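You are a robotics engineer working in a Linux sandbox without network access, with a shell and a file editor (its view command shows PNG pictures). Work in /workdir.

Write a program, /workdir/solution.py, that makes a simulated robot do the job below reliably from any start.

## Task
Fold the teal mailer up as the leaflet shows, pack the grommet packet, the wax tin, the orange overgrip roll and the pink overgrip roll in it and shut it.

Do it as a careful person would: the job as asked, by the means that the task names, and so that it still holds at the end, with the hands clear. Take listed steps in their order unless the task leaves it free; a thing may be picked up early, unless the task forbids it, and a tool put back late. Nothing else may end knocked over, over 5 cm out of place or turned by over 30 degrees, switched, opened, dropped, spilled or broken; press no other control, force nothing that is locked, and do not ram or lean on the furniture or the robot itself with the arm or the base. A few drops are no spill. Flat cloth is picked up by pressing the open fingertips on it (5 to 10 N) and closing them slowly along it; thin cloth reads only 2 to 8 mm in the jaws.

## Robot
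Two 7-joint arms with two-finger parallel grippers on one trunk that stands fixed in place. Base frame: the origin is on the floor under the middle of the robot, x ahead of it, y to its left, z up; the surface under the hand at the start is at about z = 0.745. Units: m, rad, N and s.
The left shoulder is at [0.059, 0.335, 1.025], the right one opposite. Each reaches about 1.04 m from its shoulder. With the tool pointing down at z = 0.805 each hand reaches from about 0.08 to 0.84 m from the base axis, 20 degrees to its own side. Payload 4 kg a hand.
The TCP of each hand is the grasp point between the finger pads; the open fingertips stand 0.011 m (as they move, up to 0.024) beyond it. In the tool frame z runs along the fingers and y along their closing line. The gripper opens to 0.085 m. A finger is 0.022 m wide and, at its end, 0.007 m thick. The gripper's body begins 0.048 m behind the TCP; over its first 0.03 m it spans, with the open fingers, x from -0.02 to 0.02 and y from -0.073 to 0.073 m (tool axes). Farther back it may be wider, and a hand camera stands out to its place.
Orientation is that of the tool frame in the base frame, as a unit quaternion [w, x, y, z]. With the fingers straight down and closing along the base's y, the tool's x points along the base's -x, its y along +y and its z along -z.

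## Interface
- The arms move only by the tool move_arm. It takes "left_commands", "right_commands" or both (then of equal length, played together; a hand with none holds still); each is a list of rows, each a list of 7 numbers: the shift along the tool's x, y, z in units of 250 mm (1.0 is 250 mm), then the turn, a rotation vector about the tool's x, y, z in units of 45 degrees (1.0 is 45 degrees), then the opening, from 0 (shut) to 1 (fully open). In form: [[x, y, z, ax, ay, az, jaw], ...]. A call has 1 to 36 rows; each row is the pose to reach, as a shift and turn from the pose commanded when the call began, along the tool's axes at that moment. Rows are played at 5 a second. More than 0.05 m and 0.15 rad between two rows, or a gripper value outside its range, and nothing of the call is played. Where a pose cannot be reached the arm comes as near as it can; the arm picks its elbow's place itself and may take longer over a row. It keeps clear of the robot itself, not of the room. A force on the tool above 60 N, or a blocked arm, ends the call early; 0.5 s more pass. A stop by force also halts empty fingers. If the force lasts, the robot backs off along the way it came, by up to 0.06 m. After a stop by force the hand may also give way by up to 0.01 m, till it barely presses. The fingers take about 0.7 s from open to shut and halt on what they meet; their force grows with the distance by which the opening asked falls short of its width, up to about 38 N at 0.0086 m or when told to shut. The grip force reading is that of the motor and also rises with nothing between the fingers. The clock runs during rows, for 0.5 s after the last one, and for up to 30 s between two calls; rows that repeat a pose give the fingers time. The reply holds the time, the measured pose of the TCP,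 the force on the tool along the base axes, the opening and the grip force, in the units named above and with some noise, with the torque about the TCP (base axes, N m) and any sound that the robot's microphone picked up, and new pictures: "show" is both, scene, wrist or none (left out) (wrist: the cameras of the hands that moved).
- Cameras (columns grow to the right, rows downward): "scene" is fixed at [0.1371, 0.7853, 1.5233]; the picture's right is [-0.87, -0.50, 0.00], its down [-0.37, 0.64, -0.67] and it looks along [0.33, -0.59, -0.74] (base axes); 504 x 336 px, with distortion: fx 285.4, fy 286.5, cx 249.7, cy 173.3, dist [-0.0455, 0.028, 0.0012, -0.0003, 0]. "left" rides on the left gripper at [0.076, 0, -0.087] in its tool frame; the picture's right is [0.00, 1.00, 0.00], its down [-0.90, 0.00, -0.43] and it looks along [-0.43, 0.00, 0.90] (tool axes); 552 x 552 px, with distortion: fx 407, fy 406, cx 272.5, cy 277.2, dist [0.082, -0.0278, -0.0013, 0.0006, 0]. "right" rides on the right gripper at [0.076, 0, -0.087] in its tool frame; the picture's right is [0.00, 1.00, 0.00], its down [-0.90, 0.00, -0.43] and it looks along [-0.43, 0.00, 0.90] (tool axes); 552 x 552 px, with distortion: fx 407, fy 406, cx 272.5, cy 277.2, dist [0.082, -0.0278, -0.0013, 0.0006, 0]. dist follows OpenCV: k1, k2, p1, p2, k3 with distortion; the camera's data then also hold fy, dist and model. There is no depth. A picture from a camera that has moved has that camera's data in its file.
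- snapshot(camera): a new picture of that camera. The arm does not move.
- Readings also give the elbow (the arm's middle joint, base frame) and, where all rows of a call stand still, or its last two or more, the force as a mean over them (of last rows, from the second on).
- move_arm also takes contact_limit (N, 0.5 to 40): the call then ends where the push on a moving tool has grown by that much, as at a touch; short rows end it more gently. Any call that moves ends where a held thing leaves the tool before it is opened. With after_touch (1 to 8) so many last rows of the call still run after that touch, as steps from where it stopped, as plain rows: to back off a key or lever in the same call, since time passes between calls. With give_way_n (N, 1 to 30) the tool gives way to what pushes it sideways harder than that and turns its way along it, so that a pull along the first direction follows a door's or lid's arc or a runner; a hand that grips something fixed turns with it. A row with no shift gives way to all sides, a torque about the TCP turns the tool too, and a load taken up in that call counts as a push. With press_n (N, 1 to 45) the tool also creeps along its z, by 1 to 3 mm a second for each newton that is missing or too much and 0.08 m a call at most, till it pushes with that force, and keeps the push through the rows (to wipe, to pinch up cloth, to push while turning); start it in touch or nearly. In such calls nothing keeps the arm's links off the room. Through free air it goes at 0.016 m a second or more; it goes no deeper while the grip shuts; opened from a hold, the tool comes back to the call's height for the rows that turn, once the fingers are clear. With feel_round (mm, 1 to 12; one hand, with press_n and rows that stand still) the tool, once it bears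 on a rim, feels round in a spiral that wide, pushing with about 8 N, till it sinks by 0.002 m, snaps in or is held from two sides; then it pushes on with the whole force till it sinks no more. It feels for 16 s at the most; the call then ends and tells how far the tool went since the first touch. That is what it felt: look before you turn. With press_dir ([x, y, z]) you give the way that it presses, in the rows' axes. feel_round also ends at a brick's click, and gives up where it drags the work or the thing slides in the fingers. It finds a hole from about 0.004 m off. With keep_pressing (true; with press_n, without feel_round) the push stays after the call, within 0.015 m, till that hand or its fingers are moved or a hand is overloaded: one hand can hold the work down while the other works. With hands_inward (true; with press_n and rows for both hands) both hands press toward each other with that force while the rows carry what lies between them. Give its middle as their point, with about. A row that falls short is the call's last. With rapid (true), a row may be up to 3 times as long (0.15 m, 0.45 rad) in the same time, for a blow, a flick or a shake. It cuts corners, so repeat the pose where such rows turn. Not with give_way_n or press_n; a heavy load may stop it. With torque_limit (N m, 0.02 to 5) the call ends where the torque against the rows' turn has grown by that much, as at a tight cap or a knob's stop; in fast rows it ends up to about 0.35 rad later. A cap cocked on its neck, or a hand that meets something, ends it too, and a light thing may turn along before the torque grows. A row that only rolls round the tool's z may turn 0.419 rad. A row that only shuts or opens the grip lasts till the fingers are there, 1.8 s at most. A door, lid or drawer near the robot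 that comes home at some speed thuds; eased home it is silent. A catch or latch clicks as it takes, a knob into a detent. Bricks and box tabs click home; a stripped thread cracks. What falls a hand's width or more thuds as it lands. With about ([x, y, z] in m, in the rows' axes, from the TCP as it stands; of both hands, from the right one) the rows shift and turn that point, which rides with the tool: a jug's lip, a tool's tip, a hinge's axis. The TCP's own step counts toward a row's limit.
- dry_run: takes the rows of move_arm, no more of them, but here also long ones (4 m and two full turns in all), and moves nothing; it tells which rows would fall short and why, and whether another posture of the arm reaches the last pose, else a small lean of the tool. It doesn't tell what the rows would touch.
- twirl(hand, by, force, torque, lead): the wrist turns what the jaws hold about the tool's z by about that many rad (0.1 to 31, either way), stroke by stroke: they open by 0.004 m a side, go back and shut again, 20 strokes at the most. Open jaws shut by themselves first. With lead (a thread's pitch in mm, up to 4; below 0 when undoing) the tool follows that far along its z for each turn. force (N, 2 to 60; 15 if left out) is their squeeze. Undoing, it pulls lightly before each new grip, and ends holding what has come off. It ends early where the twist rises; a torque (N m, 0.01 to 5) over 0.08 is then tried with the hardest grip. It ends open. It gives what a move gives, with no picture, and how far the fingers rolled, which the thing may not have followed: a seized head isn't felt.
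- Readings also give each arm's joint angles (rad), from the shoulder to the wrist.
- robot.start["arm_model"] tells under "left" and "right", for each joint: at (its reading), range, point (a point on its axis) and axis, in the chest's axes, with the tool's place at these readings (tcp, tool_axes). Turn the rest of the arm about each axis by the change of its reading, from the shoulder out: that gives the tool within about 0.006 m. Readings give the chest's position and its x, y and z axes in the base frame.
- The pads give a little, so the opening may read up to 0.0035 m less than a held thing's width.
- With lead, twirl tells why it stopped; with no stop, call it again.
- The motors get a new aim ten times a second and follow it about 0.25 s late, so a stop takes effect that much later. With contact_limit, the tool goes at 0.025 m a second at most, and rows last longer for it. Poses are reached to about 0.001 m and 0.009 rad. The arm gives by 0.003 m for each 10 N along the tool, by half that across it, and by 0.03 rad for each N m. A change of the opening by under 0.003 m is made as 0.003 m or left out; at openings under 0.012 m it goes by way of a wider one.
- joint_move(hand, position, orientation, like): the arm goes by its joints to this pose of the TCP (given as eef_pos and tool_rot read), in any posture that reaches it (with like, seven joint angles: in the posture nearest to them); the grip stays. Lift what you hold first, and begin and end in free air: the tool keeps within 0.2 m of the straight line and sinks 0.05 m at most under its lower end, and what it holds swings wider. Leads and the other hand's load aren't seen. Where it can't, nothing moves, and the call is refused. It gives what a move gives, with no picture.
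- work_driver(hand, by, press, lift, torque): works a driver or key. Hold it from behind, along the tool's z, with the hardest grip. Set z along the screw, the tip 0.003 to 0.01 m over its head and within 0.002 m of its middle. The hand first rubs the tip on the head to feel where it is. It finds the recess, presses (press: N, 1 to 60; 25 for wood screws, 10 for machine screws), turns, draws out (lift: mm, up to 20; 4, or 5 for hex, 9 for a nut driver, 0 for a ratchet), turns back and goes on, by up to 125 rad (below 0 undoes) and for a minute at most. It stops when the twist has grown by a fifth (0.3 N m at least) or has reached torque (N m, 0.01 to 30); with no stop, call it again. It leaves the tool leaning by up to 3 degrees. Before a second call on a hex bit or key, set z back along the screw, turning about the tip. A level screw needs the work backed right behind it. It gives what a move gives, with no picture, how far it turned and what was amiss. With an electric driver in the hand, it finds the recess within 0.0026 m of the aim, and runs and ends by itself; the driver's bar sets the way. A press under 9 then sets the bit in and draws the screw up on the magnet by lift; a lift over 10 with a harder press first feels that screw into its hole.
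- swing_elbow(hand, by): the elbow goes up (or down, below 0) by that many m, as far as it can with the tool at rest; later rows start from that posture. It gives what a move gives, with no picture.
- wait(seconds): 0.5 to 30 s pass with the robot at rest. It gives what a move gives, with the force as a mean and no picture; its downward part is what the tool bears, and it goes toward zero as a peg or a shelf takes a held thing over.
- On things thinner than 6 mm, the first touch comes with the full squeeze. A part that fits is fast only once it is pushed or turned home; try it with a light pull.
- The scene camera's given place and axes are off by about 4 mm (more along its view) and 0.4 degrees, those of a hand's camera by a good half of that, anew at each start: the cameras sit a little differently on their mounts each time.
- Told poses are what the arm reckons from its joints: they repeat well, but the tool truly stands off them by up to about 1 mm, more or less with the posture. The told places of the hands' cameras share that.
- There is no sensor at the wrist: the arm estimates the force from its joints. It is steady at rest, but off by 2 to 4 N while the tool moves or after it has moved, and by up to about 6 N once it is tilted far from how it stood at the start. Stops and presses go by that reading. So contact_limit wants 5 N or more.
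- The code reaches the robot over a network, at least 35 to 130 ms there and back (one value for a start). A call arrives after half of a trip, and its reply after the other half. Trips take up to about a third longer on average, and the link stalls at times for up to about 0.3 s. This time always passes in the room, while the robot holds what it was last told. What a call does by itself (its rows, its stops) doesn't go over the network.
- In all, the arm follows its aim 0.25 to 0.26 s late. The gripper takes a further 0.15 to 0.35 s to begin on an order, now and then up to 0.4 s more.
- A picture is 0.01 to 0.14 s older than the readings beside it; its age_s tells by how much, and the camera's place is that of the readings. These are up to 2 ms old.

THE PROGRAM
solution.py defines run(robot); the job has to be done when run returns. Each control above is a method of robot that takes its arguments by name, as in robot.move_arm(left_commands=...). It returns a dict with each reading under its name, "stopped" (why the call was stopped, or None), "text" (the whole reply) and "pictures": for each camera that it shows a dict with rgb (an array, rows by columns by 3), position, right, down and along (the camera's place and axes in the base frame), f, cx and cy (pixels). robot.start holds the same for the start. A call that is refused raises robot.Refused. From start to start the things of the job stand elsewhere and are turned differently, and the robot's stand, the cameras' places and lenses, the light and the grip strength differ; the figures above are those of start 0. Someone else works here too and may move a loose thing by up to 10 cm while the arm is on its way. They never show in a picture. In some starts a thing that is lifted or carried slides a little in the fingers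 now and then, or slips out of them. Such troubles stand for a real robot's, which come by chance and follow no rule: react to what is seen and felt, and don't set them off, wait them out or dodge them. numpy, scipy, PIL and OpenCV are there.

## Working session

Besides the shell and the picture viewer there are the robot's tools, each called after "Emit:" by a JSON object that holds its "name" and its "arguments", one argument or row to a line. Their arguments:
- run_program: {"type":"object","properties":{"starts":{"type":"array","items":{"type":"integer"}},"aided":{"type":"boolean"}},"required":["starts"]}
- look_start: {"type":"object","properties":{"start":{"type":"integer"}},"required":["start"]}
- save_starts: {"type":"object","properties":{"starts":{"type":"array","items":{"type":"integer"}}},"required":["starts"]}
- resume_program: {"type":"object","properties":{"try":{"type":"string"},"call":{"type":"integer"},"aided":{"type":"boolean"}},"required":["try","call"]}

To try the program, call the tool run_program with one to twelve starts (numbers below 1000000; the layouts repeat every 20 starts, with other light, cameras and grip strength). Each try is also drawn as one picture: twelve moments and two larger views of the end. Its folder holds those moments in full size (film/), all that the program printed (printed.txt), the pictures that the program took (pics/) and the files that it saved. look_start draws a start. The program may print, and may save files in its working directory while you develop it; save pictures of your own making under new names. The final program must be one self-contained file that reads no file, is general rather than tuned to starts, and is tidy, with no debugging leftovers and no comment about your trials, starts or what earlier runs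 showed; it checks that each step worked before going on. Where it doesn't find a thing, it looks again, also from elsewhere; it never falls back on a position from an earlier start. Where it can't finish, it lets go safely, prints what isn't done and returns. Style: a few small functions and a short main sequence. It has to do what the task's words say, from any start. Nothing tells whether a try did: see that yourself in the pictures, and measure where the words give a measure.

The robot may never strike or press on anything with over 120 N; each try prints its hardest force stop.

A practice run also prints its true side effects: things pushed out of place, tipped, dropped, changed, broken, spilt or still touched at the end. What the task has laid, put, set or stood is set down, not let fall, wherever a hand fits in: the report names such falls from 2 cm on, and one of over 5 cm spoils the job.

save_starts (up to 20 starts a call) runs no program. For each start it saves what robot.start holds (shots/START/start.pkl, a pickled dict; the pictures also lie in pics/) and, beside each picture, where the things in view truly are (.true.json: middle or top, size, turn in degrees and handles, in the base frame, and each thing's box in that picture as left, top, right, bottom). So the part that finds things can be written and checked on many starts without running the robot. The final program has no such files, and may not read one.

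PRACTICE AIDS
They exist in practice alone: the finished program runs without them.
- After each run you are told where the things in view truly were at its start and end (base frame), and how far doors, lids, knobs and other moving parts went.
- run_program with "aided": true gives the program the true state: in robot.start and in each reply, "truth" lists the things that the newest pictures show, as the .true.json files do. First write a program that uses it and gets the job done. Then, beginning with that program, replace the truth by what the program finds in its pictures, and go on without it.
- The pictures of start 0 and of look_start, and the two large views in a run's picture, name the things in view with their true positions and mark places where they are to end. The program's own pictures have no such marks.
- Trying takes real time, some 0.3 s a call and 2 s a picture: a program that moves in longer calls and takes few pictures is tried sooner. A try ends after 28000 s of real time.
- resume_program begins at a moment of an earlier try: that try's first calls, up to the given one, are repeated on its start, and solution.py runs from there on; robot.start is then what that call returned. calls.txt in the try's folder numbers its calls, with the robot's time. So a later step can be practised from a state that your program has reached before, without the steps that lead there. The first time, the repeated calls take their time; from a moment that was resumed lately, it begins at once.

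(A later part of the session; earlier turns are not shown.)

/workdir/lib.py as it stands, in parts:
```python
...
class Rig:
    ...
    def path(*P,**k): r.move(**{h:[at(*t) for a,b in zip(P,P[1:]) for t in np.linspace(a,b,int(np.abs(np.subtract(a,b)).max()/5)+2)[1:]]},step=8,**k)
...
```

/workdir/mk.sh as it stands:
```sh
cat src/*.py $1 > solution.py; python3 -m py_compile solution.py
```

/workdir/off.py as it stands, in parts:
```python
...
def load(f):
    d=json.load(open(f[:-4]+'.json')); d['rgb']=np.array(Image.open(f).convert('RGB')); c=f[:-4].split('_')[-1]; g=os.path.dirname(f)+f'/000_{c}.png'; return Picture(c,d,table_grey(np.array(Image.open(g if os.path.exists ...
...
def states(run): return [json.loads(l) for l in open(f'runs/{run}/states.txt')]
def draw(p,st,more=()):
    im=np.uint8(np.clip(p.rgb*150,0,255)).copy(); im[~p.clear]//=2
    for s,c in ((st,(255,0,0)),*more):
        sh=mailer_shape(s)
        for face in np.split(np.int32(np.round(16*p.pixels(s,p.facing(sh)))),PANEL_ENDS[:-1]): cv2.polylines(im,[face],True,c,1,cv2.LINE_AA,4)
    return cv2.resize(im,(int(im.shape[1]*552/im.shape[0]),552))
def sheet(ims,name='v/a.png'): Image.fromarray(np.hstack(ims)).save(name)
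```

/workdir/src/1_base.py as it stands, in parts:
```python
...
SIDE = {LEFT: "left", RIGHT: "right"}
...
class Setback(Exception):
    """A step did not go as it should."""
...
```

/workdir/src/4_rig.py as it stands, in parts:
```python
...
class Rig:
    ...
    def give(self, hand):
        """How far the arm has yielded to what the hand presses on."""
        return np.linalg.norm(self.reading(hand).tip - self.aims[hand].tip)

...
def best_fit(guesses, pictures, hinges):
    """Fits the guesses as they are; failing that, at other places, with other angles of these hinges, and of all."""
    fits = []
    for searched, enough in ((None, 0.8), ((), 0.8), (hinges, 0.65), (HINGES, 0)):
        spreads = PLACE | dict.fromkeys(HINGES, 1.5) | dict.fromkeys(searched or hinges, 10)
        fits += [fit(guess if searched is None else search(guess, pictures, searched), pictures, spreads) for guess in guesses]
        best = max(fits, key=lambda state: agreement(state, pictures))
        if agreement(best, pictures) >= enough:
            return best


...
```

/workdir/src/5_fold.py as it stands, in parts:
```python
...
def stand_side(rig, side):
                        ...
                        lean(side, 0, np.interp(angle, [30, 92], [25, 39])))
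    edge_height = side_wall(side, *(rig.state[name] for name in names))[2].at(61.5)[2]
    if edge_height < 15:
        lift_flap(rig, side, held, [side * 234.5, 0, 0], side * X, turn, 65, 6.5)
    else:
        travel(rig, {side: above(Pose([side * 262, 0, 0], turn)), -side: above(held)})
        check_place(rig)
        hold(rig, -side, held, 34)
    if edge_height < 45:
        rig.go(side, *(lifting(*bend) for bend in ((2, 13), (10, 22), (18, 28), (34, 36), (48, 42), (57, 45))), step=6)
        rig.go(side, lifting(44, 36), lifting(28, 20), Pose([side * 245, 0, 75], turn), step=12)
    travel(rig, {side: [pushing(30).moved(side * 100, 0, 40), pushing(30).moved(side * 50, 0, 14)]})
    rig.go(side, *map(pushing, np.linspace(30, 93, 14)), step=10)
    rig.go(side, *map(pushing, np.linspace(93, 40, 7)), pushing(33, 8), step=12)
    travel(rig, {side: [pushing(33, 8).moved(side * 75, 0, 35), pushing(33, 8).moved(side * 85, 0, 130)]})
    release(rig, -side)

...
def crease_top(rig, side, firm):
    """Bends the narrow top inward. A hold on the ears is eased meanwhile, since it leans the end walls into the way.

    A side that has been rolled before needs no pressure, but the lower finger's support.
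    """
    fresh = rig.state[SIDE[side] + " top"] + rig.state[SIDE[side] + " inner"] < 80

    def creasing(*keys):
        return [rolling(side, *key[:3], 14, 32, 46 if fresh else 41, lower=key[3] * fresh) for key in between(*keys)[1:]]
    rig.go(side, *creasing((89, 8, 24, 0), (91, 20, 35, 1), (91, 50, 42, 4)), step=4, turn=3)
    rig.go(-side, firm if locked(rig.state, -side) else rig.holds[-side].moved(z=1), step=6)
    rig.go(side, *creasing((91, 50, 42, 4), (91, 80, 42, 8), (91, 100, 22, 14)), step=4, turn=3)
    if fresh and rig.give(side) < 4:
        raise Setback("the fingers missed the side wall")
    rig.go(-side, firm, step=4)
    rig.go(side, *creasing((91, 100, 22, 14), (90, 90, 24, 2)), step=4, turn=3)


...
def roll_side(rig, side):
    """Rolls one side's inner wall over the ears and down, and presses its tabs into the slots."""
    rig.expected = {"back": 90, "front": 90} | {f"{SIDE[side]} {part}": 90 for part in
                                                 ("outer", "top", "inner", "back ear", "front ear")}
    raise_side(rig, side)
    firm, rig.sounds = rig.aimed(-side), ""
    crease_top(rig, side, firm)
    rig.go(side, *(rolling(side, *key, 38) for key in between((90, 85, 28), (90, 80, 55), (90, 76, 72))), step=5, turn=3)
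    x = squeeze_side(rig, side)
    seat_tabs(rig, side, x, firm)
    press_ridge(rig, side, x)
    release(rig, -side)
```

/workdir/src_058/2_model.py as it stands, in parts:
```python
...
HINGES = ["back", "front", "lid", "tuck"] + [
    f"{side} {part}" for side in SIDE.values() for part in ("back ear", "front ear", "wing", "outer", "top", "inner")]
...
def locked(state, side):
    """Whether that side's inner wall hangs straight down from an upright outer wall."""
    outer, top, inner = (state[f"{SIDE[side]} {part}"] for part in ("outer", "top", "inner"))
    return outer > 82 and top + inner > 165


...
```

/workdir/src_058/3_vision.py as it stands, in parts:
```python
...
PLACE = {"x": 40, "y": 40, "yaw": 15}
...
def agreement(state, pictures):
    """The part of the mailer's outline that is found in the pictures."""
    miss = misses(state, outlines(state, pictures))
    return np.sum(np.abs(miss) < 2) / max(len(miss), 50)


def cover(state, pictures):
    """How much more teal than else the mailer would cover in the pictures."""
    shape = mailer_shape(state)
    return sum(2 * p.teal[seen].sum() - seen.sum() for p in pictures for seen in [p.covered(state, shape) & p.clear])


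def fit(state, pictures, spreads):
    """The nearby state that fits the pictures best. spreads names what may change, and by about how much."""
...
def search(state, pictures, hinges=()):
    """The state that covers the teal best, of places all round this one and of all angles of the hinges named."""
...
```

```bash
cd /workdir && W=250 ./lg 061 'raise_side:8(39|4)|EARS|SETB|==look' | sed 's/ q\[[^]]*\]//'
```

```text
--- 061_start6
==look #8 t=360 cpu=0.6 TRUE x=449 y=313 yaw=-81 lbe=83 lfe=78 lW=6 lT=4 lI=17 rbe=82 rfe=78 rO=42 rT=5 rI=16 | ERR x+1.9 y+0.2 yaw+0.4 rT-3.4
#13 raise_side:840 L[-185 0 43] d[-0.7 0.4 0.9] g21 F[-2 -1 0] R[109 5 67] d[-0.1 2.8 6.3] g84 F[1 2 6]
#14 raise_side:841 L[-140 0 68] d[-0 0.2 0.7] g30 F[-2 -1 -1] R[100 0 50] d[-0.5 1.6 4.2] g28 F[1 0 5]
#15 raise_side:843 R[99 1 46] d[-2.2 4.5 16] g16 F[4 1 17]
#16 raise_side:847 L[-111 1 65] d[-1.1 0.6 0.7] g46 F[-4 0 0] Rhold F[4 2 16]
EARS [0, 0, 0] ['right back ear 92 z31', 'right front ear 88 z31', 'right outer wall 38 z21'] x=449 y=313 yaw=-81 lbe=83 lfe=90 lW=-3 lO=87 lT=11 lI=25 rbe=92 rfe=88 rO=38 rT=5 rI=16
==look #24 t=390 cpu=4.8 TRUE x=452 y=313 yaw=-79 lbe=83 lfe=79 lW=-3 lO=87 lT=6 lI=18 rbe=82 rfe=78 rO=38 rT=5 rI=16 | ERR x+1.9 y-2.2 yaw-0.5 lW+9.8 lO-44.1 rO+3.5 rT-4.1
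#29 raise_side:840 L[-184 0 43] d[-0.6 0 0.3] g20 F[-2 0 -2] R[109 9 66] d[-0.3 2.7 5.9] g78 F[3 0 5]
#30 raise_side:841 L[-141 0 68] d[-0.1 0.4 0.7] g30 F[-3 0 -2] R[101 4 52] d[-0.2 2.4 6] g27 F[2 3 6]
#31 raise_side:843 R[99 5 46] d[-2.2 4.9 16] g13 F[6 -1 20]
#32 raise_side:847 L[-111 1 65] d[-1.1 0.7 0.8] g46 F[-4 -1 0] Rhold F[5 0 19]
EARS [0, 4, 0] ['right back ear 94 z31', 'right outer wall 35 z20', 'right front ear 87 z31'] x=452 y=313 yaw=-79 lbe=83 lfe=90 lW=-4 lO=90 lT=8 lI=21 rbe=94 rfe=87 rO=35 rT=5 rI=16
==look #40 t=424 cpu=4.7 TRUE x=453 y=314 yaw=-79 lbe=83 lfe=79 lW=-3 lO=90 lT=6 lI=18 rbe=82 rfe=78 rW=-1 rO=35 rT=5 rI=16 | ERR x+2.3 y-2.5 yaw-0.2 lW+9.7 lO-46.0 lI+2.5 rO+4.5 rT-4.9
#45 raise_side:840 L[-184 0 44] d[-0.3 0.3 0.5] g19 F[-3 -1 -1] R[109 -3 64] d[-0.3 1.5 3.8] g78 F[2 0 2]
#46 raise_side:841 L[-141 0 67] d[-0.5 0.1 0.3] g32 F[-3 0 -1] R[101 -7 50] d[-0.2 1.6 4.6] g27 F[3 4 2]
#47 raise_side:843 R[98 -9 44] d[-2.8 2 14.4] g16 F[4 -3 16]
#48 raise_side:847 L[-111 0 65] d[-1.2 0.2 0.8] g46 F[-5 0 0] Rhold F[4 -3 16]
EARS [0, -7, 0] ['right front ear 88 z31', 'right outer wall 34 z19', 'right back ear 89 z33'] x=453 y=314 yaw=-79 lbe=83 lfe=90 lW=-3 lO=90 lT=8 lI=20 rbe=89 rfe=88 rW=-1 rO=34 rT=5 rI=16
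==look #56 t=461 cpu=0.8 TRUE x=451 y=313 yaw=-80 lbe=83 lfe=79 lW=-3 lO=90 lT=6 lI=18 rbe=81 rfe=78 rW=-1 rO=34 rT=5 rI=16 | ERR x+2.7 y-0.7 yaw+0.0 lW+9.4 lO-45.0 lI+3.2 rO+3.7 rT-5.2
#61 raise_side:840 L[-183 0 43] d[0.1 0 -0.5] g19 F[-2 0 -2] R[104 6 67] d[-0.6 1.4 6.2] g76 F[1 3 4]
#62 raise_side:841 L[-141 0 67] d[-0.2 -0.1 -0.5] g32 F[-2 -1 0] R[96 -1 50] d[-1.2 0.5 4.1] g28 F[1 1 4]
#63 raise_side:843 R[95 0 45] d[-1.7 4 15.8] g12 F[4 -1 19]
#64 raise_side:847 L[-110 0 64] d[-0.6 -0.2 -0.3] g47 F[-2 0 0] Rhold F[2 1 18]
EARS [-4, 0, 0] ['right back ear 91 z31', 'right front ear 86 z32', 'right outer wall 32 z18'] x=451 y=313 yaw=-80 lbe=83 lfe=90 lW=-5 lO=89 lT=9 lI=22 rbe=91 rfe=86 rW=-1 rO=32 rT=5 rI=16
==look #72 t=493 cpu=0.7 TRUE x=457 y=313 yaw=-77 lbe=83 lfe=79 lW=-3 lO=89 lT=6 lI=18 rbe=91 rfe=74 rW=-1 rO=32 rT=5 rI=16 | ERR x+1.4 y-0.6 yaw-0.7 lW+9.4 lO-43.7 lI+3.3 rbe-9.2 rfe+5.6 rO+4.9 rT-5.5
#77 raise_side:840 L[-183 0 43] d[0.1 -0.4 -0.1] g20 F[-2 0 -1] R[113 6 64] d[0 1.5 3.9] g71 F[2 2 3]
#78 raise_side:841 L[-140 0 67] d[0.1 -0 -0.3] g30 F[-3 0 -1] R[104 -1 51] d[-0.9 1.3 5.6] g27 F[3 1 5]
#79 raise_side:843 R[103 2 46] d[-1.7 5.3 16] g16 F[4 0 20]
#80 raise_side:847 L[-110 -1 65] d[-0.2 -0.5 0] g47 F[-3 -1 0] Rhold F[4 0 19]
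EARS [4, 0, 0] ['right back ear 92 z31', 'right front ear 83 z32', 'right outer wall 20 z12'] x=457 y=314 yaw=-77 lbe=83 lfe=90 lW=-5 lO=89 lT=10 lI=23 rbe=92 rfe=83 rW=-1 rO=20 rT=5 rI=16
==look #88 t=526 cpu=4.9 TRUE x=459 y=313 yaw=-77 lbe=83 lfe=79 lW=-3 lO=89 lT=6 lI=18 rbe=82 rfe=78 rW=-1 rO=20 rT=5 rI=16 | ERR x+1.3 y+0.2 yaw+0.0 lW+9.2 lO-43.1 lI+3.4 rO+16.0 rT-5.9
#93 raise_side:840 L[-183 0 43] d[0.1 0.2 0.2] g21 F[-1 -1 0] R[109 11 66] d[-0.3 1.5 4.4] g74 F[3 2 2]
#94 raise_side:841 L[-141 0 67] d[-0.2 -0.3 0.5] g30 F[-2 0 -1] R[101 6 54] d[-0.4 2.3 6.3] g26 F[3 2 6]
#95 raise_side:843 R[99 7 47] d[-2 5.2 15.1] g14 F[1 1 16]
#96 raise_side:847 L[-110 0 65] d[-0.3 0.2 0.7] g47 F[-3 0 -1] Rhold F[-1 3 13]
EARS [0, 6, 2] ['right back ear 94 z31', 'right front ear 86 z33', 'right outer wall 31 z18'] x=459 y=313 yaw=-77 lbe=83 lfe=90 lW=-3 lO=90 lT=8 lI=19 rbe=94 rfe=86 rW=-1 rO=31 rT=5 rI=16
==look #104 t=562 cpu=4.8 TRUE x=462 y=314 yaw=-75 lbe=83 lfe=79 lW=-3 lO=90 lT=6 lI=18 rbe=94 rfe=75 rW=-1 rO=31 rT=5 rI=16 | ERR x+1.6 y+0.3 yaw-0.7 lW+8.7 lO-43.2 lI+3.4 rbe-11.4 rfe+4.6 rW+2.6 rO+4.3 rT-5.8
#109 raise_side:840 L[-183 0 44] d[0.1 -0.5 0.3] g21 F[-2 0 -1] R[106 8 66] d[0.3 1.7 4.7] g72 F[1 2 5]
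#110 raise_side:841 L[-141 -1 67] d[-0.3 -0.7 -0.1] g30 F[-3 0 -2] R[97 1 51] d[-0.6 0.3 3.5] g28 F[3 0 4]
#111 raise_side:843 R[98 2 43] d[-0.3 3 11.6] g16 F[2 2 13]
#112 raise_side:847 L[-110 0 65] d[-0.4 -0.5 0.4] g47 F[-3 -1 0] Rhold F[2 1 6]
EARS [-3, 3, 2] ['right back ear 91 z31', 'right outer wall 31 z18', 'right front ear 74 z42'] x=463 y=314 yaw=-75 lbe=83 lfe=90 lW=-5 lO=88 lT=9 lI=22 rbe=91 rfe=74 rW=-1 rO=31 rT=5 rI=16
==look #120 t=598 cpu=4.9 TRUE x=467 y=314 yaw=-73 lbe=83 lfe=78 lW=-3 lO=88 lT=6 lI=18 rbe=91 rfe=74 rW=-1 rO=31 rT=5 rI=16 | ERR x+1.4 y+0.2 yaw-0.7 lW+8.7 lO-41.5 lI+3.4 rbe-9.1 rfe+6.2 rO+3.8 rT-5.6
```

```bash
cd /workdir && python3 - <<'EOF'
def sub(path, a, b):
    s=open(path).read(); assert s.count(a)==1, (path, a, s.count(a)); open(path,'w').write(s.replace(a,b))
sub('src/5_fold.py','''    rig.expected = {"back": 90, "front": 90} | {f"{SIDE[side]} {part}": 90 for part in
                                                 ("outer", "top", "inner", "back ear", "front ear")}
''','''    rig.expected = {"back": 90, "front": 90, "left wing": 0} | {
        f"{SIDE[side]} {part}": 90 for part in ("outer", "top", "inner", "back ear", "front ear")}
    if not locked(rig.state, -side):
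        rig.expected |= {f"{SIDE[-side]} {part}": angle for part, angle in (("outer", 36), ("back ear", 86), ("front ear", 86))}
''')
sub('src/5_fold.py','if edge_height < 45:','if edge_height < 60:')
EOF
sh mk.sh; cat > t12.py <<'EOF'
"looks of a run, offline"
from off import *
def looks(run):
    "yields (record, pictures) for each look"
    calls=[l for l in open(f'runs/{run}/calls.txt')]
    F=sorted(glob.glob(f'runs/{run}/pics/*.png'),key=lambda f:int(os.path.basename(f).split('_')[0])); F=[f for f in F if not os.path.basename(f).startswith('000')]
    snaps=[int(l.split()[0].strip(':.')) for l in calls if 'snapshot' in l]
    byc=dict(zip(snaps,F))
    for s in states(run):
        if s['name']=='look' and s['call'] in byc and s['call']-1 in byc: yield s,[byc[s['call']-1],byc[s['call']]]
if __name__=='__main__':
    run,call=sys.argv[1],int(sys.argv[2])
    for s,f in looks(run):
        if s['call']==call:
            P=[load(x) for x in f]; g=s['before']|s['expected']; print(f,s['expected'])
            sp=PLACE|dict.fromkeys(HINGES,1.5)|dict.fromkeys([h for h in s['expected'] if 'ear' not in h and h in HINGES],10)
            a=fit(g,P,sp); print('guess',agreement(g,P),'fit',agreement(a,P),'chosen',agreement(s['state'],P))
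            print({k:round(a[k]) for k in HINGES}); print({k:round(s['state'][k]) for k in HINGES})
            sheet([draw(p,a,[(s['state'],(0,0,255))]) for p in P])
EOF
head -5 runs/058_start4/calls.txt; python3 t12.py 058_start4 256
```

```text
1 1.7 s joint_move
2 3.5 s joint_move
3 6.5 s move_arm
4 7.3 s joint_move
5 8.1 s joint_move
['runs/058_start4/pics/292_left.png', 'runs/058_start4/pics/293_right.png'] {'back': 90, 'front': 90, 'left outer': 90, 'left top': 90, 'left inner': 90, 'left back ear': 90, 'left front ear': 90}
guess 0.5130890052356021 fit 0.7670753064798599 chosen 0.7711711711711712
{'back': 91, 'front': 89, 'lid': 0, 'tuck': 1, 'left back ear': 90, 'left front ear': 90, 'left wing': 6, 'left outer': 89, 'left top': 90, 'left inner': 90, 'right back ear': 81, 'right front ear': 80, 'right wing': 0, 'right outer': 42, 'right top': 1, 'right inner': 19}
{'back': 91, 'front': 101, 'lid': 0, 'tuck': 1, 'left back ear': 90, 'left front ear': 90, 'left wing': 6, 'left outer': 91, 'left top': 22, 'left inner': 90, 'right back ear': 81, 'right front ear': 80, 'right wing': 0, 'right outer': 42, 'right top': 1, 'right inner': 18}
```

View /workdir/v/a.png

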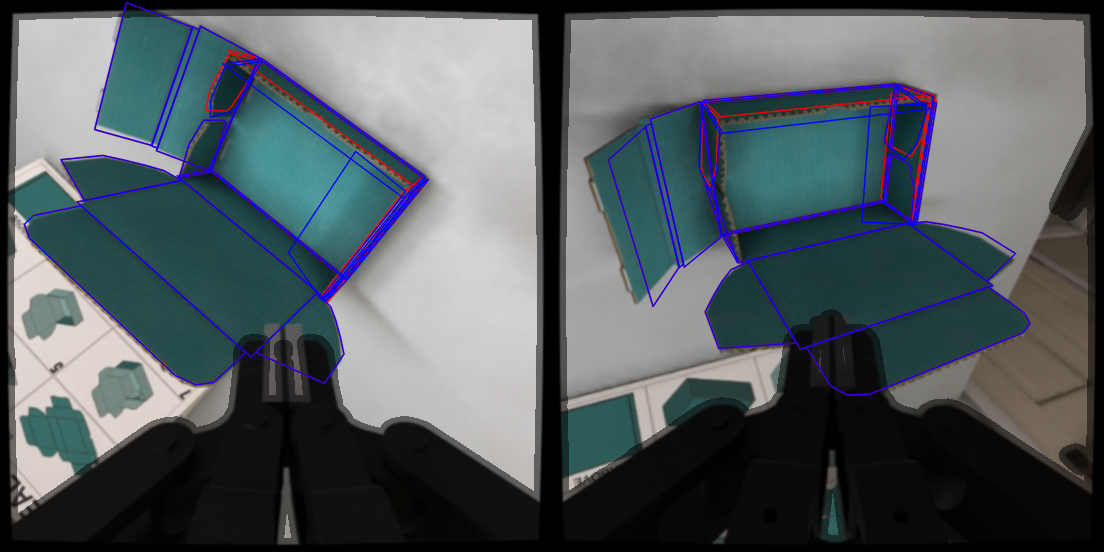

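```bash
cd /workdir && for d in runs/054_start* runs/058_start*; do echo "$(basename $d): $(grep -E 'heard|press_ridge' $d/log.txt | sed -E 's/^(#[0-9]+ [a-z_]+:[0-9]+).*(heard.*)/\1 \2/; s/^#[0-9]+ press_ridge.*/|R/' | cut -d' ' -f2- | tr '\n' ' ')"; done; grep -h -A2 "seat_tabs:884" runs/058_start0/log.txt | cut -c1-150 | sed 's/  */ /g' | head -30
```

```text
054_start0: 
054_start10: |R |R |R |R |R |R |R |R |R |R |R |R |R |R |R |R |R |R |R |R |R |R |R |R |R |R |R |R |R |R |R |R |R 
054_start13: |R |R |R |R |R seat_tabs:872 heard: click, click |R |R |R |R |R 
054_start17: seat_tabs:872 heard: click, click |R |R |R |R |R seat_tabs:872 heard: click, click |R |R |R |R |R 
058_start0: seat_tabs:884 heard: click, click |R seat_tabs:884 heard: click, click |R 
058_start1: 
058_start2: 
058_start3: 
058_start4: |R hold:593 heard: click, click |R seat_tabs:884 heard: click, click |R 
058_start5: 
058_start6: 
058_start8: seat_tabs:884 heard: click, click |R |R seat_tabs:884 heard: click, click |R 
#235 seat_tabs:884 L[-101 0 15] d[ 1.5 -0.1 2.3] g12 F[-3 -2 5] Rhold F[ 1 -1 16]
#236 seat_tabs:885 L[-103 0 13] d[0.2 0.1 0.1] g18 F[0 0 0] Rhold F[ 0 -1 16]
#237 seat_tabs:888 L[-100 0 13] d[-0.2 -0.4 0.2] g9 F[ 1 -1 -1] Rhold F[ 0 -1 15]
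#238 seat_tabs:884 L[-100 0 16] d[1.8 0.1 2.9] g12 F[-2 0 5] Rhold F[ 1 -1 16]
#239 seat_tabs:885 L[-103 0 13] d[ 0.1 -0.1 0. ] g18 F[ 0 -1 0] Rhold F[ 0 -1 16]
#240 seat_tabs:888 L[-100 0 13] d[-0.4 -0. 0.1] g9 F[0 1 1] Rhold F[ 0 0 16]
#241 seat_tabs:884 L[-101 0 16] d[1.7 0.1 2.5] g12 F[-2 -1 6] Rhold F[ 0 -1 16] heard: click, click
#242 seat_tabs:885 L[-103 0 13] d[0.2 0.1 0.3] g18 F[1 0 1] Rhold F[ 0 -1 16]
#243 press_ridge:894 L[-99 0 86] d[ 0.1 -0.3 0.2] g0 F[0 0 0] Rhold F[-1 -1 16]
--
#274 seat_tabs:884 Lhold F[-2 -5 33] R[101 2 13] d[-1.5 2.3 -0.1] g14 F[ 7 -1 4] heard: click, click
#275 seat_tabs:885 Lhold F[-2 -5 32] R[103 0 13] d[-0.6 -0.1 0.2] g18 F[-2 -2 -3]
#276 press_ridge:894 Lhold F[-1 -5 32] R[99 0 86] d[-0.1 -0.2 -0.1] g0 F[1 0 0]
```

```bash
cd /workdir && W=200 ./lg 054_start13 'seat|ridge|squeeze|^==look #[23]' | sed 's/ q\[[^]]*\]//' | head -24; W=260 ./lg 058_start8 '^==look #[23]|heard' | head -8
```

```text
--- 054_start13
#205 squeeze_side:857 L[-88 0 14] d[-0.1 -0.4 1.1] g32 F[-1 -3 6] Rhold F[0 -2 14]
#206 squeeze_side:861 L[-100 0 13] d[-0.6 0.2 0.5] g9 F[0 -1 6] Rhold F[0 -2 13]
#207 seat_tabs:872 L[-106 0 10] d[2.6 -0.2 2] g15 F[3 -1 7] R[97 1 44] d[-4.4 1.2 12.4] g14 F[-1 -1 12]
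#208 press_ridge:878 L[-104 0 88] d[-0.3 0 0.1] g36 F[-3 0 1] Rhold F[0 -1 13]
#209 press_ridge:881 L[-100 0 73] d[0.4 0.1 -0.6] g0 F[-2 0 4] Rhold F[0 -1 12]
#210 press_ridge:884 L[-100 0 65] d[1.4 -0.4 12.7] g0 F[-2 -7 30] Rhold F[-1 0 12] heard: click, click
#211 press_ridge:885 L[-101 0 85] d[0.3 -0.1 -0.6] g0 F[-2 0 2] Rhold F[0 -1 12]
#212 press_ridge:888 L[-161 -20 149] d[0.3 -0.3 -0.6] g0 F[-2 -1 2] Rhold F[0 -1 13]
==look #219 t=394 cpu=2.9 TRUE x=454 y=322 yaw=-79 B=54 F=62 L=-1 lbe=78 lfe=90 lW=-3 lO=90 lT=93 lI=20 rbe=91 rfe=87 rO=31 rT=7 rI=12 | ERR x+0.1 y+0.2 yaw-0.7 B+37.5 F+27.3 lbe+12.2 lW+9.7 lT-3.0 lI
#234 squeeze_side:857 Lhold F[-3 -3 36] R[88 -1 16] d[-0.3 -0.5 3.4] g34 F[0 -3 3]
#235 squeeze_side:861 Lhold F[-3 -3 36] R[100 0 15] d[0.1 0.4 2] g9 F[-1 1 5]
#236 seat_tabs:872 L[-33 -4 7] d[1.4 0.9 14.2] g0 F[-3 -4 36] R[103 -1 14] d[-4.5 -0.9 3.8] g15 F[-7 1 3] heard: click, click
#237 press_ridge:878 Lhold F[-3 -4 37] R[102 1 88] d[0.3 0.7 -0.1] g36 F[-2 0 1]
#238 press_ridge:881 Lhold F[-3 -4 36] R[99 1 74] d[0.1 0.5 0.3] g0 F[0 0 0]
#239 press_ridge:884 Lhold F[-3 -3 36] R[97 1 66] d[-1 0.7 13.6] g0 F[2 -5 17]
#240 press_ridge:885 Lhold F[-3 -4 36] R[99 0 85] d[0.3 0.2 -0.7] g0 F[-1 0 -1]
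#241 press_ridge:888 Lhold F[-3 -4 37] R[159 -19 150] d[0.2 0.8 -0] g0 F[-1 -2 -1]
==look #248 t=449 cpu=0.4 TRUE x=455 y=322 yaw=-79 B=91 F=91 L=-1 lbe=78 lfe=90 lW=-3 lO=90 lT=93 lI=86 rbe=90 rfe=90 rO=90 rT=88 rI=91 | ERR x-0.0 y+0.2 yaw-0.6 lbe+12.2 lW+9.3 lT-3.0 lI+3.9
==look #261 t=463 cpu=0.4 TRUE x=440 y=240 yaw=-82 B=91 F=90 L=-1 lbe=78 lfe=90 lW=-3 lO=90 lT=92 lI=86 rbe=90 rfe=90 rO=90 rT=88 rI=91 | ERR x-0.1 y-0.3 yaw-0.1 lbe+12.2 lW+8.7 lI+3.9
==look #286 t=502 cpu=0.4 TRUE x=440 y=240 yaw=-82 B=91 F=90 L=-1 lbe=78 lfe=90 lW=-3 lO=90 lT=92 lI=87 rbe=90 rfe=90 rO=90 rT=88 rI=91 | ERR x+0.0 y-0.1 yaw-0.2 lbe+12.2 lW+8.1 lI+2.8
==look #311 t=535 cpu=0.4 TRUE x=440 y=240 yaw=-82 B=91 F=90 L=-1 lbe=78 lfe=90 lW=-3 lO=90 lT=92 lI=87 rbe=90 rfe=90 rO=90 rT=88 rI=91 | ERR x-0.2 y-0.1 yaw-0.1 lbe+12.2 lW+7.5 lI+2.8
==look #336 t=568 cpu=0.4 TRUE x=440 y=240 yaw=-82 B=91 F=90 L=-1 lbe=78 lfe=90 lW=-3 lO=90 lT=92 lI=87 rbe=90 rfe=90 rO=90 rT=88 rI=91 | ERR x-0.1 y+0.1 yaw-0.1 lbe+12.2 lW+6.8 lI+2.8
==look #361 t=603 cpu=0.4 TRUE x=440 y=240 yaw=-82 B=91 F=90 L=-1 lbe=78 lfe=90 lW=-3 lO=90 lT=92 lI=87 rbe=90 rfe=90 rO=90 rT=88 rI=91 | ERR x-0.1 y-0.1 yaw-0.1 lbe+12.2 lW+6.2 lI+2.8
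--- 058_start8
#210 seat_tabs:884 L[-102 1 15] d[1.2 0.8 1.9] g14 F[-3 1 3] Rhold F[4 1 19] heard: click, click
==look #224 t=401 cpu=3.3 TRUE x=453 y=312 yaw=-80 B=54 F=62 L=-1 lbe=79 lfe=90 lW=-2 lO=90 lT=92 lI=88 rbe=87 rfe=86 rO=31 rT=4 rI=16 | ERR x+2.1 y-0.5 yaw-0.5 B+36.0 F+38.4 lbe+11.2 lW+8.1 lT-31.4 rbe-5.7 rfe-6.4 rO+11.3 rT-3.0
==look #263 t=468 cpu=3.1 TRUE x=454 y=313 yaw=-80 B=91 F=91 L=-1 lbe=79 lfe=90 lW=-1 lO=90 lT=94 lI=85 rbe=87 rfe=87 rO=32 rT=4 rI=16 | ERR x+1.9 y-0.1 yaw-1.2 lbe+11.2 lW+7.5 lT-3.8 lI+4.6 rbe-5.8 rfe-6.8 rO+10.2 rT-3.0
#282 seat_tabs:884 Lhold F[-1 -5 30] R[101 0 14] d[-1.4 0.1 0.4] g14 F[4 0 3] heard: click, click
==look #297 t=528 cpu=0.4 TRUE x=454 y=314 yaw=-80 B=91 F=91 L=-1 lbe=79 lfe=90 lW=-1 lO=90 lT=94 lI=85 rbe=87 rfe=90 rO=90 rT=92 rI=88 | ERR x+3.0 y-0.9 yaw-0.8 lbe+11.2 lW+7.1 lT-3.7 lI+4.6 rbe+2.9
==look #310 t=544 cpu=0.4 TRUE x=437 y=239 yaw=-82 B=91 F=91 L=-1 lbe=79 lfe=90 lW=-1 lO=90 lT=93 lI=86 rbe=87 rfe=90 rO=90 rT=92 rI=88 | ERR x+2.8 y-0.1 yaw-0.3 lbe+11.2 lW+6.6 lT-2.8 lI+3.6 rbe+2.9
==look #335 t=582 cpu=0.4 TRUE x=437 y=240 yaw=-82 B=91 F=91 L=-1 lbe=79 lfe=90 lW=-1 lO=90 lT=93 lI=86 rbe=87 rfe=90 rO=90 rT=92 rI=88 | ERR x+2.7 y-0.9 yaw-0.3 lbe+11.2 lW+6.1 lT-2.8 lI+3.6 rbe+2.9
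```

```bash
cd /workdir && python3 - <<'EOF'
def sub(path, a, b):
    s=open(path).read(); assert s.count(a)==1, (path, a, s.count(a)); open(path,'w').write(s.replace(a,b))
sub('src/4_rig.py','''    fits = []
    for searched, enough in ((None, 0.8), ((), 0.8), (hinges, 0.65), (HINGES, 0)):
        spreads = PLACE | dict.fromkeys(HINGES, 1.5) | dict.fromkeys(searched or hinges, 10)
        fits += [fit(guess if searched is None else search(guess, pictures, searched), pictures, spreads) for guess in guesses]
        best = max(fits, key=lambda state: agreement(state, pictures))
        if agreement(best, pictures) >= enough:
            return best
''','''    best, score = None, -1
    for searched, enough in ((None, 0.8), ((), 0.8), (hinges, 0.7), (HINGES, 0)):
        spreads = PLACE | dict.fromkeys(HINGES, 1.5) | dict.fromkeys(searched or hinges, 10)
        for guess in guesses:
            state = fit(guess if searched is None else search(guess, pictures, searched), pictures, spreads)
            if agreement(state, pictures) > score + 0.03:
                best, score = state, agreement(state, pictures)
        if score >= enough:
            return best
''')
sub('src/2_model.py','''    """Whether that side's inner wall hangs straight down from an upright outer wall."""
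    outer, top, inner = (state[f"{SIDE[side]} {part}"] for part in ("outer", "top", "inner"))
    return outer > 82 and top + inner > 165
''','''    """Whether that side stays upright by itself, as it does only when its tabs hold it."""
    return state[SIDE[side] + " outer"] > 82
''')
sub('src/5_fold.py','''    if fresh and rig.give(side) < 4:
        raise Setback("the fingers missed the side wall")
''','''    if fresh and not 4 < rig.give(side) < 19:
        raise Setback("the side's top does not bend")
''')
EOF
python3 res.py 058_start2 260 "SHOW={'crease_top'}; STOP=lambda rig: locked(rig.state,RIGHT)"
```

```text
state from call 260
```

Emit:
{"name": "resume_program", "arguments": {
  "try": "058_start2",
  "call": 260,
  "aided": true
}}

```text
start 2: the program ran to its end; ended at 590 s after 97 calls; force stops 0; side effects: none; picture: runs/062_start2/film.png
truly, at the start (base frame, m): teal mailer middle [0.363, 0.178, 0.746], turned -99.0 degrees; grommet packet middle [0.522, -0.2, 0.765], turned -177.0 degrees; teal mailer inside top [0.367, 0.177, 0.748], turned -99.0 degrees; wax tin middle [0.438, -0.198, 0.764], turned 179.0 degrees; orange overgrip roll middle [0.524, -0.1, 0.767], turned 179.0 degrees; pink overgrip roll middle [0.44, -0.098, 0.767], turned -161.0 degrees; teal mailer left back ear middle [0.478, 0.291, 0.746], turned to 0.0 degrees (shut 90.0, open 0.0); teal mailer back wall middle [0.46, 0.163, 0.746], turned to -0.0 degrees (shut 90.0, open 0.0); teal mailer left lid wing middle [0.574, 0.262, 0.746], turned to 0.0 degrees (shut 90.0, open 0.0); teal mailer lid middle [0.556, 0.148, 0.746], turned to 0.0 degrees (shut 90.0, open 0.0); teal mailer left outer wall middle [0.384, 0.311, 0.746], turned to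 0.0 degrees (shut 90.0, open 0.0); teal mailer left wall top middle [0.389, 0.345, 0.746], turned to 0.0 degrees (shut 90.0, open 0.0); order board middle [0.481, -0.151, 0.749], turned 179.0 degrees; teal mailer left inner wall middle [0.394, 0.379, 0.746], turned to 0.0 degrees (shut 90.0, open 0.0); teal mailer tuck flap middle [0.647, 0.134, 0.746], turned to -0.0 degrees (shut 90.0, open 0.0); teal mailer right lid wing middle [0.54, 0.034, 0.746], turned to 0.0 degrees (shut 90.0, open 0.0)
truly, at the end (base frame, m): teal mailer middle [0.445, 0.308, 0.746], turned -80.0 degrees; teal mailer inside top [0.449, 0.308, 0.748], turned -80.0 degrees; orange overgrip roll middle [0.524, -0.1, 0.767], turned 179.0 degrees; pink overgrip roll middle [0.44, -0.098, 0.767], turned -161.0 degrees; teal mailer left inner wall middle [0.426, 0.42, 0.818], turned to 73.1 degrees (shut 90.0, open 0.0); teal mailer right inner wall middle [0.475, 0.127, 0.807], turned to 16.1 degrees (shut 90.0, open 0.0); teal mailer left wall top middle [0.421, 0.447, 0.801], turned to 26.3 degrees (shut 90.0, open 0.0); teal mailer right lid wing middle [0.592, 0.215, 0.859], turned to 0.1 degrees (shut 90.0, open 0.0); teal mailer right front ear middle [0.411, 0.186, 0.784], turned to 60.7 degrees (shut 90.0, open 0.0); teal mailer left lid wing middle [0.554, 0.443, 0.859], turned to -1.5 degrees (shut 90.0, open 0.0); teal mailer left front ear middle [0.378, 0.404, 0.785], turned to 78.7 degrees (shut 90.0, open 0.0); teal mailer right wall top middle [0.471, 0.15, 0.781], turned to 2.9 degrees (shut 90.0, open 0.0); teal mailer tuck flap middle [0.618, 0.337, 0.938], turned to 0.1 degrees (shut 90.0, open 0.0); teal mailer right back ear middle [0.521, 0.206, 0.786], turned to 63.2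 degrees (shut 90.0, open 0.0); teal mailer left outer wall middle [0.424, 0.428, 0.772], turned to 53.8 degrees (shut 90.0, open 0.0); teal mailer left back ear middle [0.482, 0.42, 0.787], turned to 81.9 degrees (shut 90.0, open 0.0)
truly, parts that move: teal mailer left back ear turns from 90 (shut) to 0 (open) degrees: 0 at the start, -1.2 to 155.9 on the way, 81.9 at the end; teal mailer back wall turns from 90 (shut) to 0 (open) degrees: -0 at the start, -0.1 to 93.4 on the way, 60.7 at the end; teal mailer left lid wing turns from 90 (shut) to 0 (open) degrees: 0 at the start, -3.2 to 79 on the way, -1.5 at the end; teal mailer lid turns from 90 (shut) to 0 (open) degrees: 0 at the start, -0.9 to 4.3 on the way, -0.4 at the end; teal mailer left outer wall turns from 90 (shut) to 0 (open) degrees: 0 at the start, 0 to 95.9 on the way, 53.8 at the end; teal mailer left wall top turns from 90 (shut) to 0 (open) degrees: 0 at the start, -1.3 to 59.6 on the way, 26.3 at the end; teal mailer left inner wall turns from 90 (shut) to 0 (open) degrees: 0 at the start, 0 to 123.8 on the way, 73.1 at the end; teal mailer tuck flap turns from 90 (shut) to 0 (open) degrees: -0 at the start, -0 to 0.1 on the way, 0.1 at the end
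Setback in 'roll_side': the fingers missed the ears.
Setback in 'roll_side': the fingers missed the ears.
```

```bash
cd /workdir && W=270 ./lg 062 'raise_side:8(4)|crease_top|roll_side|squeeze|heard|stopped|==look' | sed 's/ q\[[^]]*\]//; s/TRUE x=.*lO=/lO=/'; cat runs/062*/printed.txt
```

```text
--- 062_start2
==look #8 t=449 cpu=0.5 lO=53 lT=4 lI=51 rbe=81 rfe=75 rO=38 rT=3 rI=16 | ERR x+1.7 y-0.4 yaw-0.4 lT+24.5 lI-22.5 rfe+4.8 rO+2.6 rT-3.7
#13 raise_side:841 L[-184 0 44] d[-0.2 0.2 0.8] g19 F[1 1 3] R[108 4 63] d[-0.7 0.9 3.5] g69 F[0 -2 5]
#14 raise_side:842 L[-141 0 67] d[-0.5 -0.4 0.1] g31 F[1 2 3] R[100 -1 51] d[-1.4 0.9 4.9] g28 F[0 0 6]
#15 raise_side:844 R[98 0 45] d[-2.6 3.6 15.9] g15 F[3 -2 19]
#16 raise_side:848 L[-110 0 65] d[0.1 -0.3 0.7] g46 F[1 0 4] Rhold F[2 -1 19]
#17 crease_top:860 L[-95 0 47] d[0.2 -0.2 0.9] g46 F[2 2 6] Rhold F[2 -2 19] lO=84 lT=12 lI=94 rbe=91 rfe=85 rO=24 rT=3 rI=16
#18 crease_top:861 R[100 0 53] d[-0.6 0.2 1.5] g12 F[-1 -1 0] lO=84 lT=12 lI=95 rbe=89 rfe=81 rO=31 rT=3 rI=16
#19 crease_top:862 L[-94 0 35] d[1.1 0.1 12] g51 F[6 -1 31] Rhold F[0 -2 1] lO=88 lT=10 lI=114 rbe=89 rfe=78 rO=31 rT=3 rI=16
#20 crease_top:865 R[99 -2 37] d[-1.8 1.6 7.5] g16 F[0 -1 9] lO=88 lT=12 lI=113 rbe=92 rfe=76 rO=31 rT=3 rI=16
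#21 crease_top:866 L[-98 0 40] d[-2.2 -0.2 0.9] g56 F[1 1 2] Rhold F[0 -1 10] lO=87 lT=9 lI=105 rbe=92 rfe=76 rO=31 rT=3 rI=16
#22 roll_side:914 L[-89 0 36] d[0.1 0.2 2.6] g32 F[-1 -1 5] Rhold F[0 -3 8]
#23 squeeze_side:876 L[-89 0 14] d[-0.8 -0.1 1.1] g39 F[-3 3 2] Rhold F[-1 -3 6]
#24 squeeze_side:879 L[-101 1 14] d[-1.3 0.5 0.5] g10 F[-2 1 3] Rhold F[0 -3 -1]
==look #48 t=518 cpu=0.4 lO=87 lT=26 lI=73 rbe=92 rfe=61 rO=31 rT=3 rI=16 | ERR x+1.7 y-1.0 yaw+0.2 lO-33.9 lT+13.3 lI-33.8 rbe-10.4 rfe+19.4 rO+2.8 rT-3.7
==look #61 t=535 cpu=2.6 lO=54 lT=26 lI=73 rbe=92 rfe=61 rO=31 rT=3 rI=16 | ERR x+1.0 y-0.6 yaw-0.5 lT+12.6 lI-34.4 rbe-10.4 rfe+19.4 rO+2.8 rT-3.6
#66 raise_side:841 L[-184 0 43] d[-0.6 -0 -0.3] g18 F[1 1 4] R[109 3 58] d[0 0.2 -0.4] g68 F[0 -1 0]
#67 raise_side:842 L[-140 0 67] d[-0 -0.5 -0.1] g32 F[1 3 3] R[101 -2 45] d[-0.4 -0.2 -0.2] g27 F[-1 -1 0]
#68 raise_side:844 R[101 -4 29] d[0.4 -0.1 -0.2] g14 F[0 0 0]
==look #79 t=564 cpu=0.4 lO=54 lT=26 lI=73 rbe=63 rfe=61 rO=31 rT=3 rI=16 | ERR x+1.0 y-0.7 yaw-0.5 lT+12.6 lI-34.7 rbe+18.8 rfe+19.4 rT-3.5
#84 raise_side:841 L[-184 0 43] d[-0.5 -0.2 -0] g19 F[1 1 4] R[109 2 59] d[-0 -0.5 -0.2] g69 F[0 0 -1]
#85 raise_side:842 L[-141 -1 67] d[-0.4 -0.8 0] g31 F[0 2 2] R[101 -2 45] d[-0 -0.2 -0.7] g27 F[1 -1 0]
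#86 raise_side:844 R[101 -4 29] d[-0.1 0.2 -0.6] g14 F[-1 0 0]
==look #97 t=590 cpu=3.4 lO=54 lT=26 lI=73 rbe=63 rfe=61 rO=31 rT=3 rI=16 | ERR x+1.4 y-0.4 yaw-0.6 lbe+8.0 lfe+11.3 lT+9.9 lI-8.1 rbe+22.8 rfe+25.3 rT-3.4
Setback in 'roll_side': the fingers missed the ears.
Setback in 'roll_side': the fingers missed the ears.
```

```bash
cd /workdir && sh mk.sh; cat > t13.py <<'EOF'
from off import *
for run in ('060_start6','061_start6'):
    F=sorted(glob.glob(f'runs/{run}/pics/*.png'),key=lambda f:int(os.path.basename(f).split('_')[0])); F=[f for f in F if int(os.path.basename(f).split('_')[0])>225]
    kinds=[f[:-4].split('_')[-1] for f in F]
    S=[s for s in states(run)]; k=0
    pairs=[(F[i],F[i+1]) for i in range(len(F)-1) if kinds[i]=='scene' and kinds[i+1]=='right']
    ears=[l for l in open(f'runs/{run}/log.txt') if l.startswith('EARS')]
    for (a,b),s,e in zip(pairs,S,ears):
        P=[load(a),load(b)]; st=s['state']; up=st|{'back':90,'front':90,'left outer':89,'left top':8,'left inner':24}
        print(e[5:100].strip(),[[int(cover(up,[p])-cover(up|{end:st[end]},[p])) for p in P] for end in ('back','front')])
        if '[0, 4, 0]' in e and run[:3]=='060': sheet([draw(p,up) for p in P])
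EOF
python3 t13.py
```

```text
[0, 0, 0] ['right back ear 93 z31', 'right outer wall 39 z21', 'right front ear 88 z31'] x=449 [[3507, 3686], [422, 2142]]
[0, 4, 0] ['right back ear 94 z31', 'right outer wall 39 z21', 'right front ear 78 z41'] x=450 [[3016, 979], [-108, -1525]]
[0, -7, 0] ['right front ear 83 z31', 'right back ear 82 z42', 'right outer wall 0 z2'] x=454 y [[-3487, -1617], [367, 3182]]
[0, 0, 0] ['right back ear 92 z31', 'right front ear 88 z31', 'right outer wall 38 z21'] x=449 [[3568, 3183], [413, 2587]]
[0, 4, 0] ['right back ear 94 z31', 'right outer wall 35 z20', 'right front ear 87 z31'] x=452 [[2980, 1452], [336, 2017]]
[0, -7, 0] ['right front ear 88 z31', 'right outer wall 34 z19', 'right back ear 89 z33'] x=453 [[2988, 2574], [348, 7484]]
[-4, 0, 0] ['right back ear 91 z31', 'right front ear 86 z32', 'right outer wall 32 z18'] x=451 [[3429, 3390], [264, 1631]]
[4, 0, 0] ['right back ear 92 z31', 'right front ear 83 z32', 'right outer wall 20 z12'] x=457 [[3458, 2813], [296, 1738]]
[0, 6, 2] ['right back ear 94 z31', 'right front ear 86 z33', 'right outer wall 31 z18'] x=459 [[2763, 2137], [308, 1699]]
[-3, 3, 2] ['right back ear 91 z31', 'right outer wall 31 z18', 'right front ear 74 z42'] x=463 [[3466, -528], [-334, -2106]]
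```

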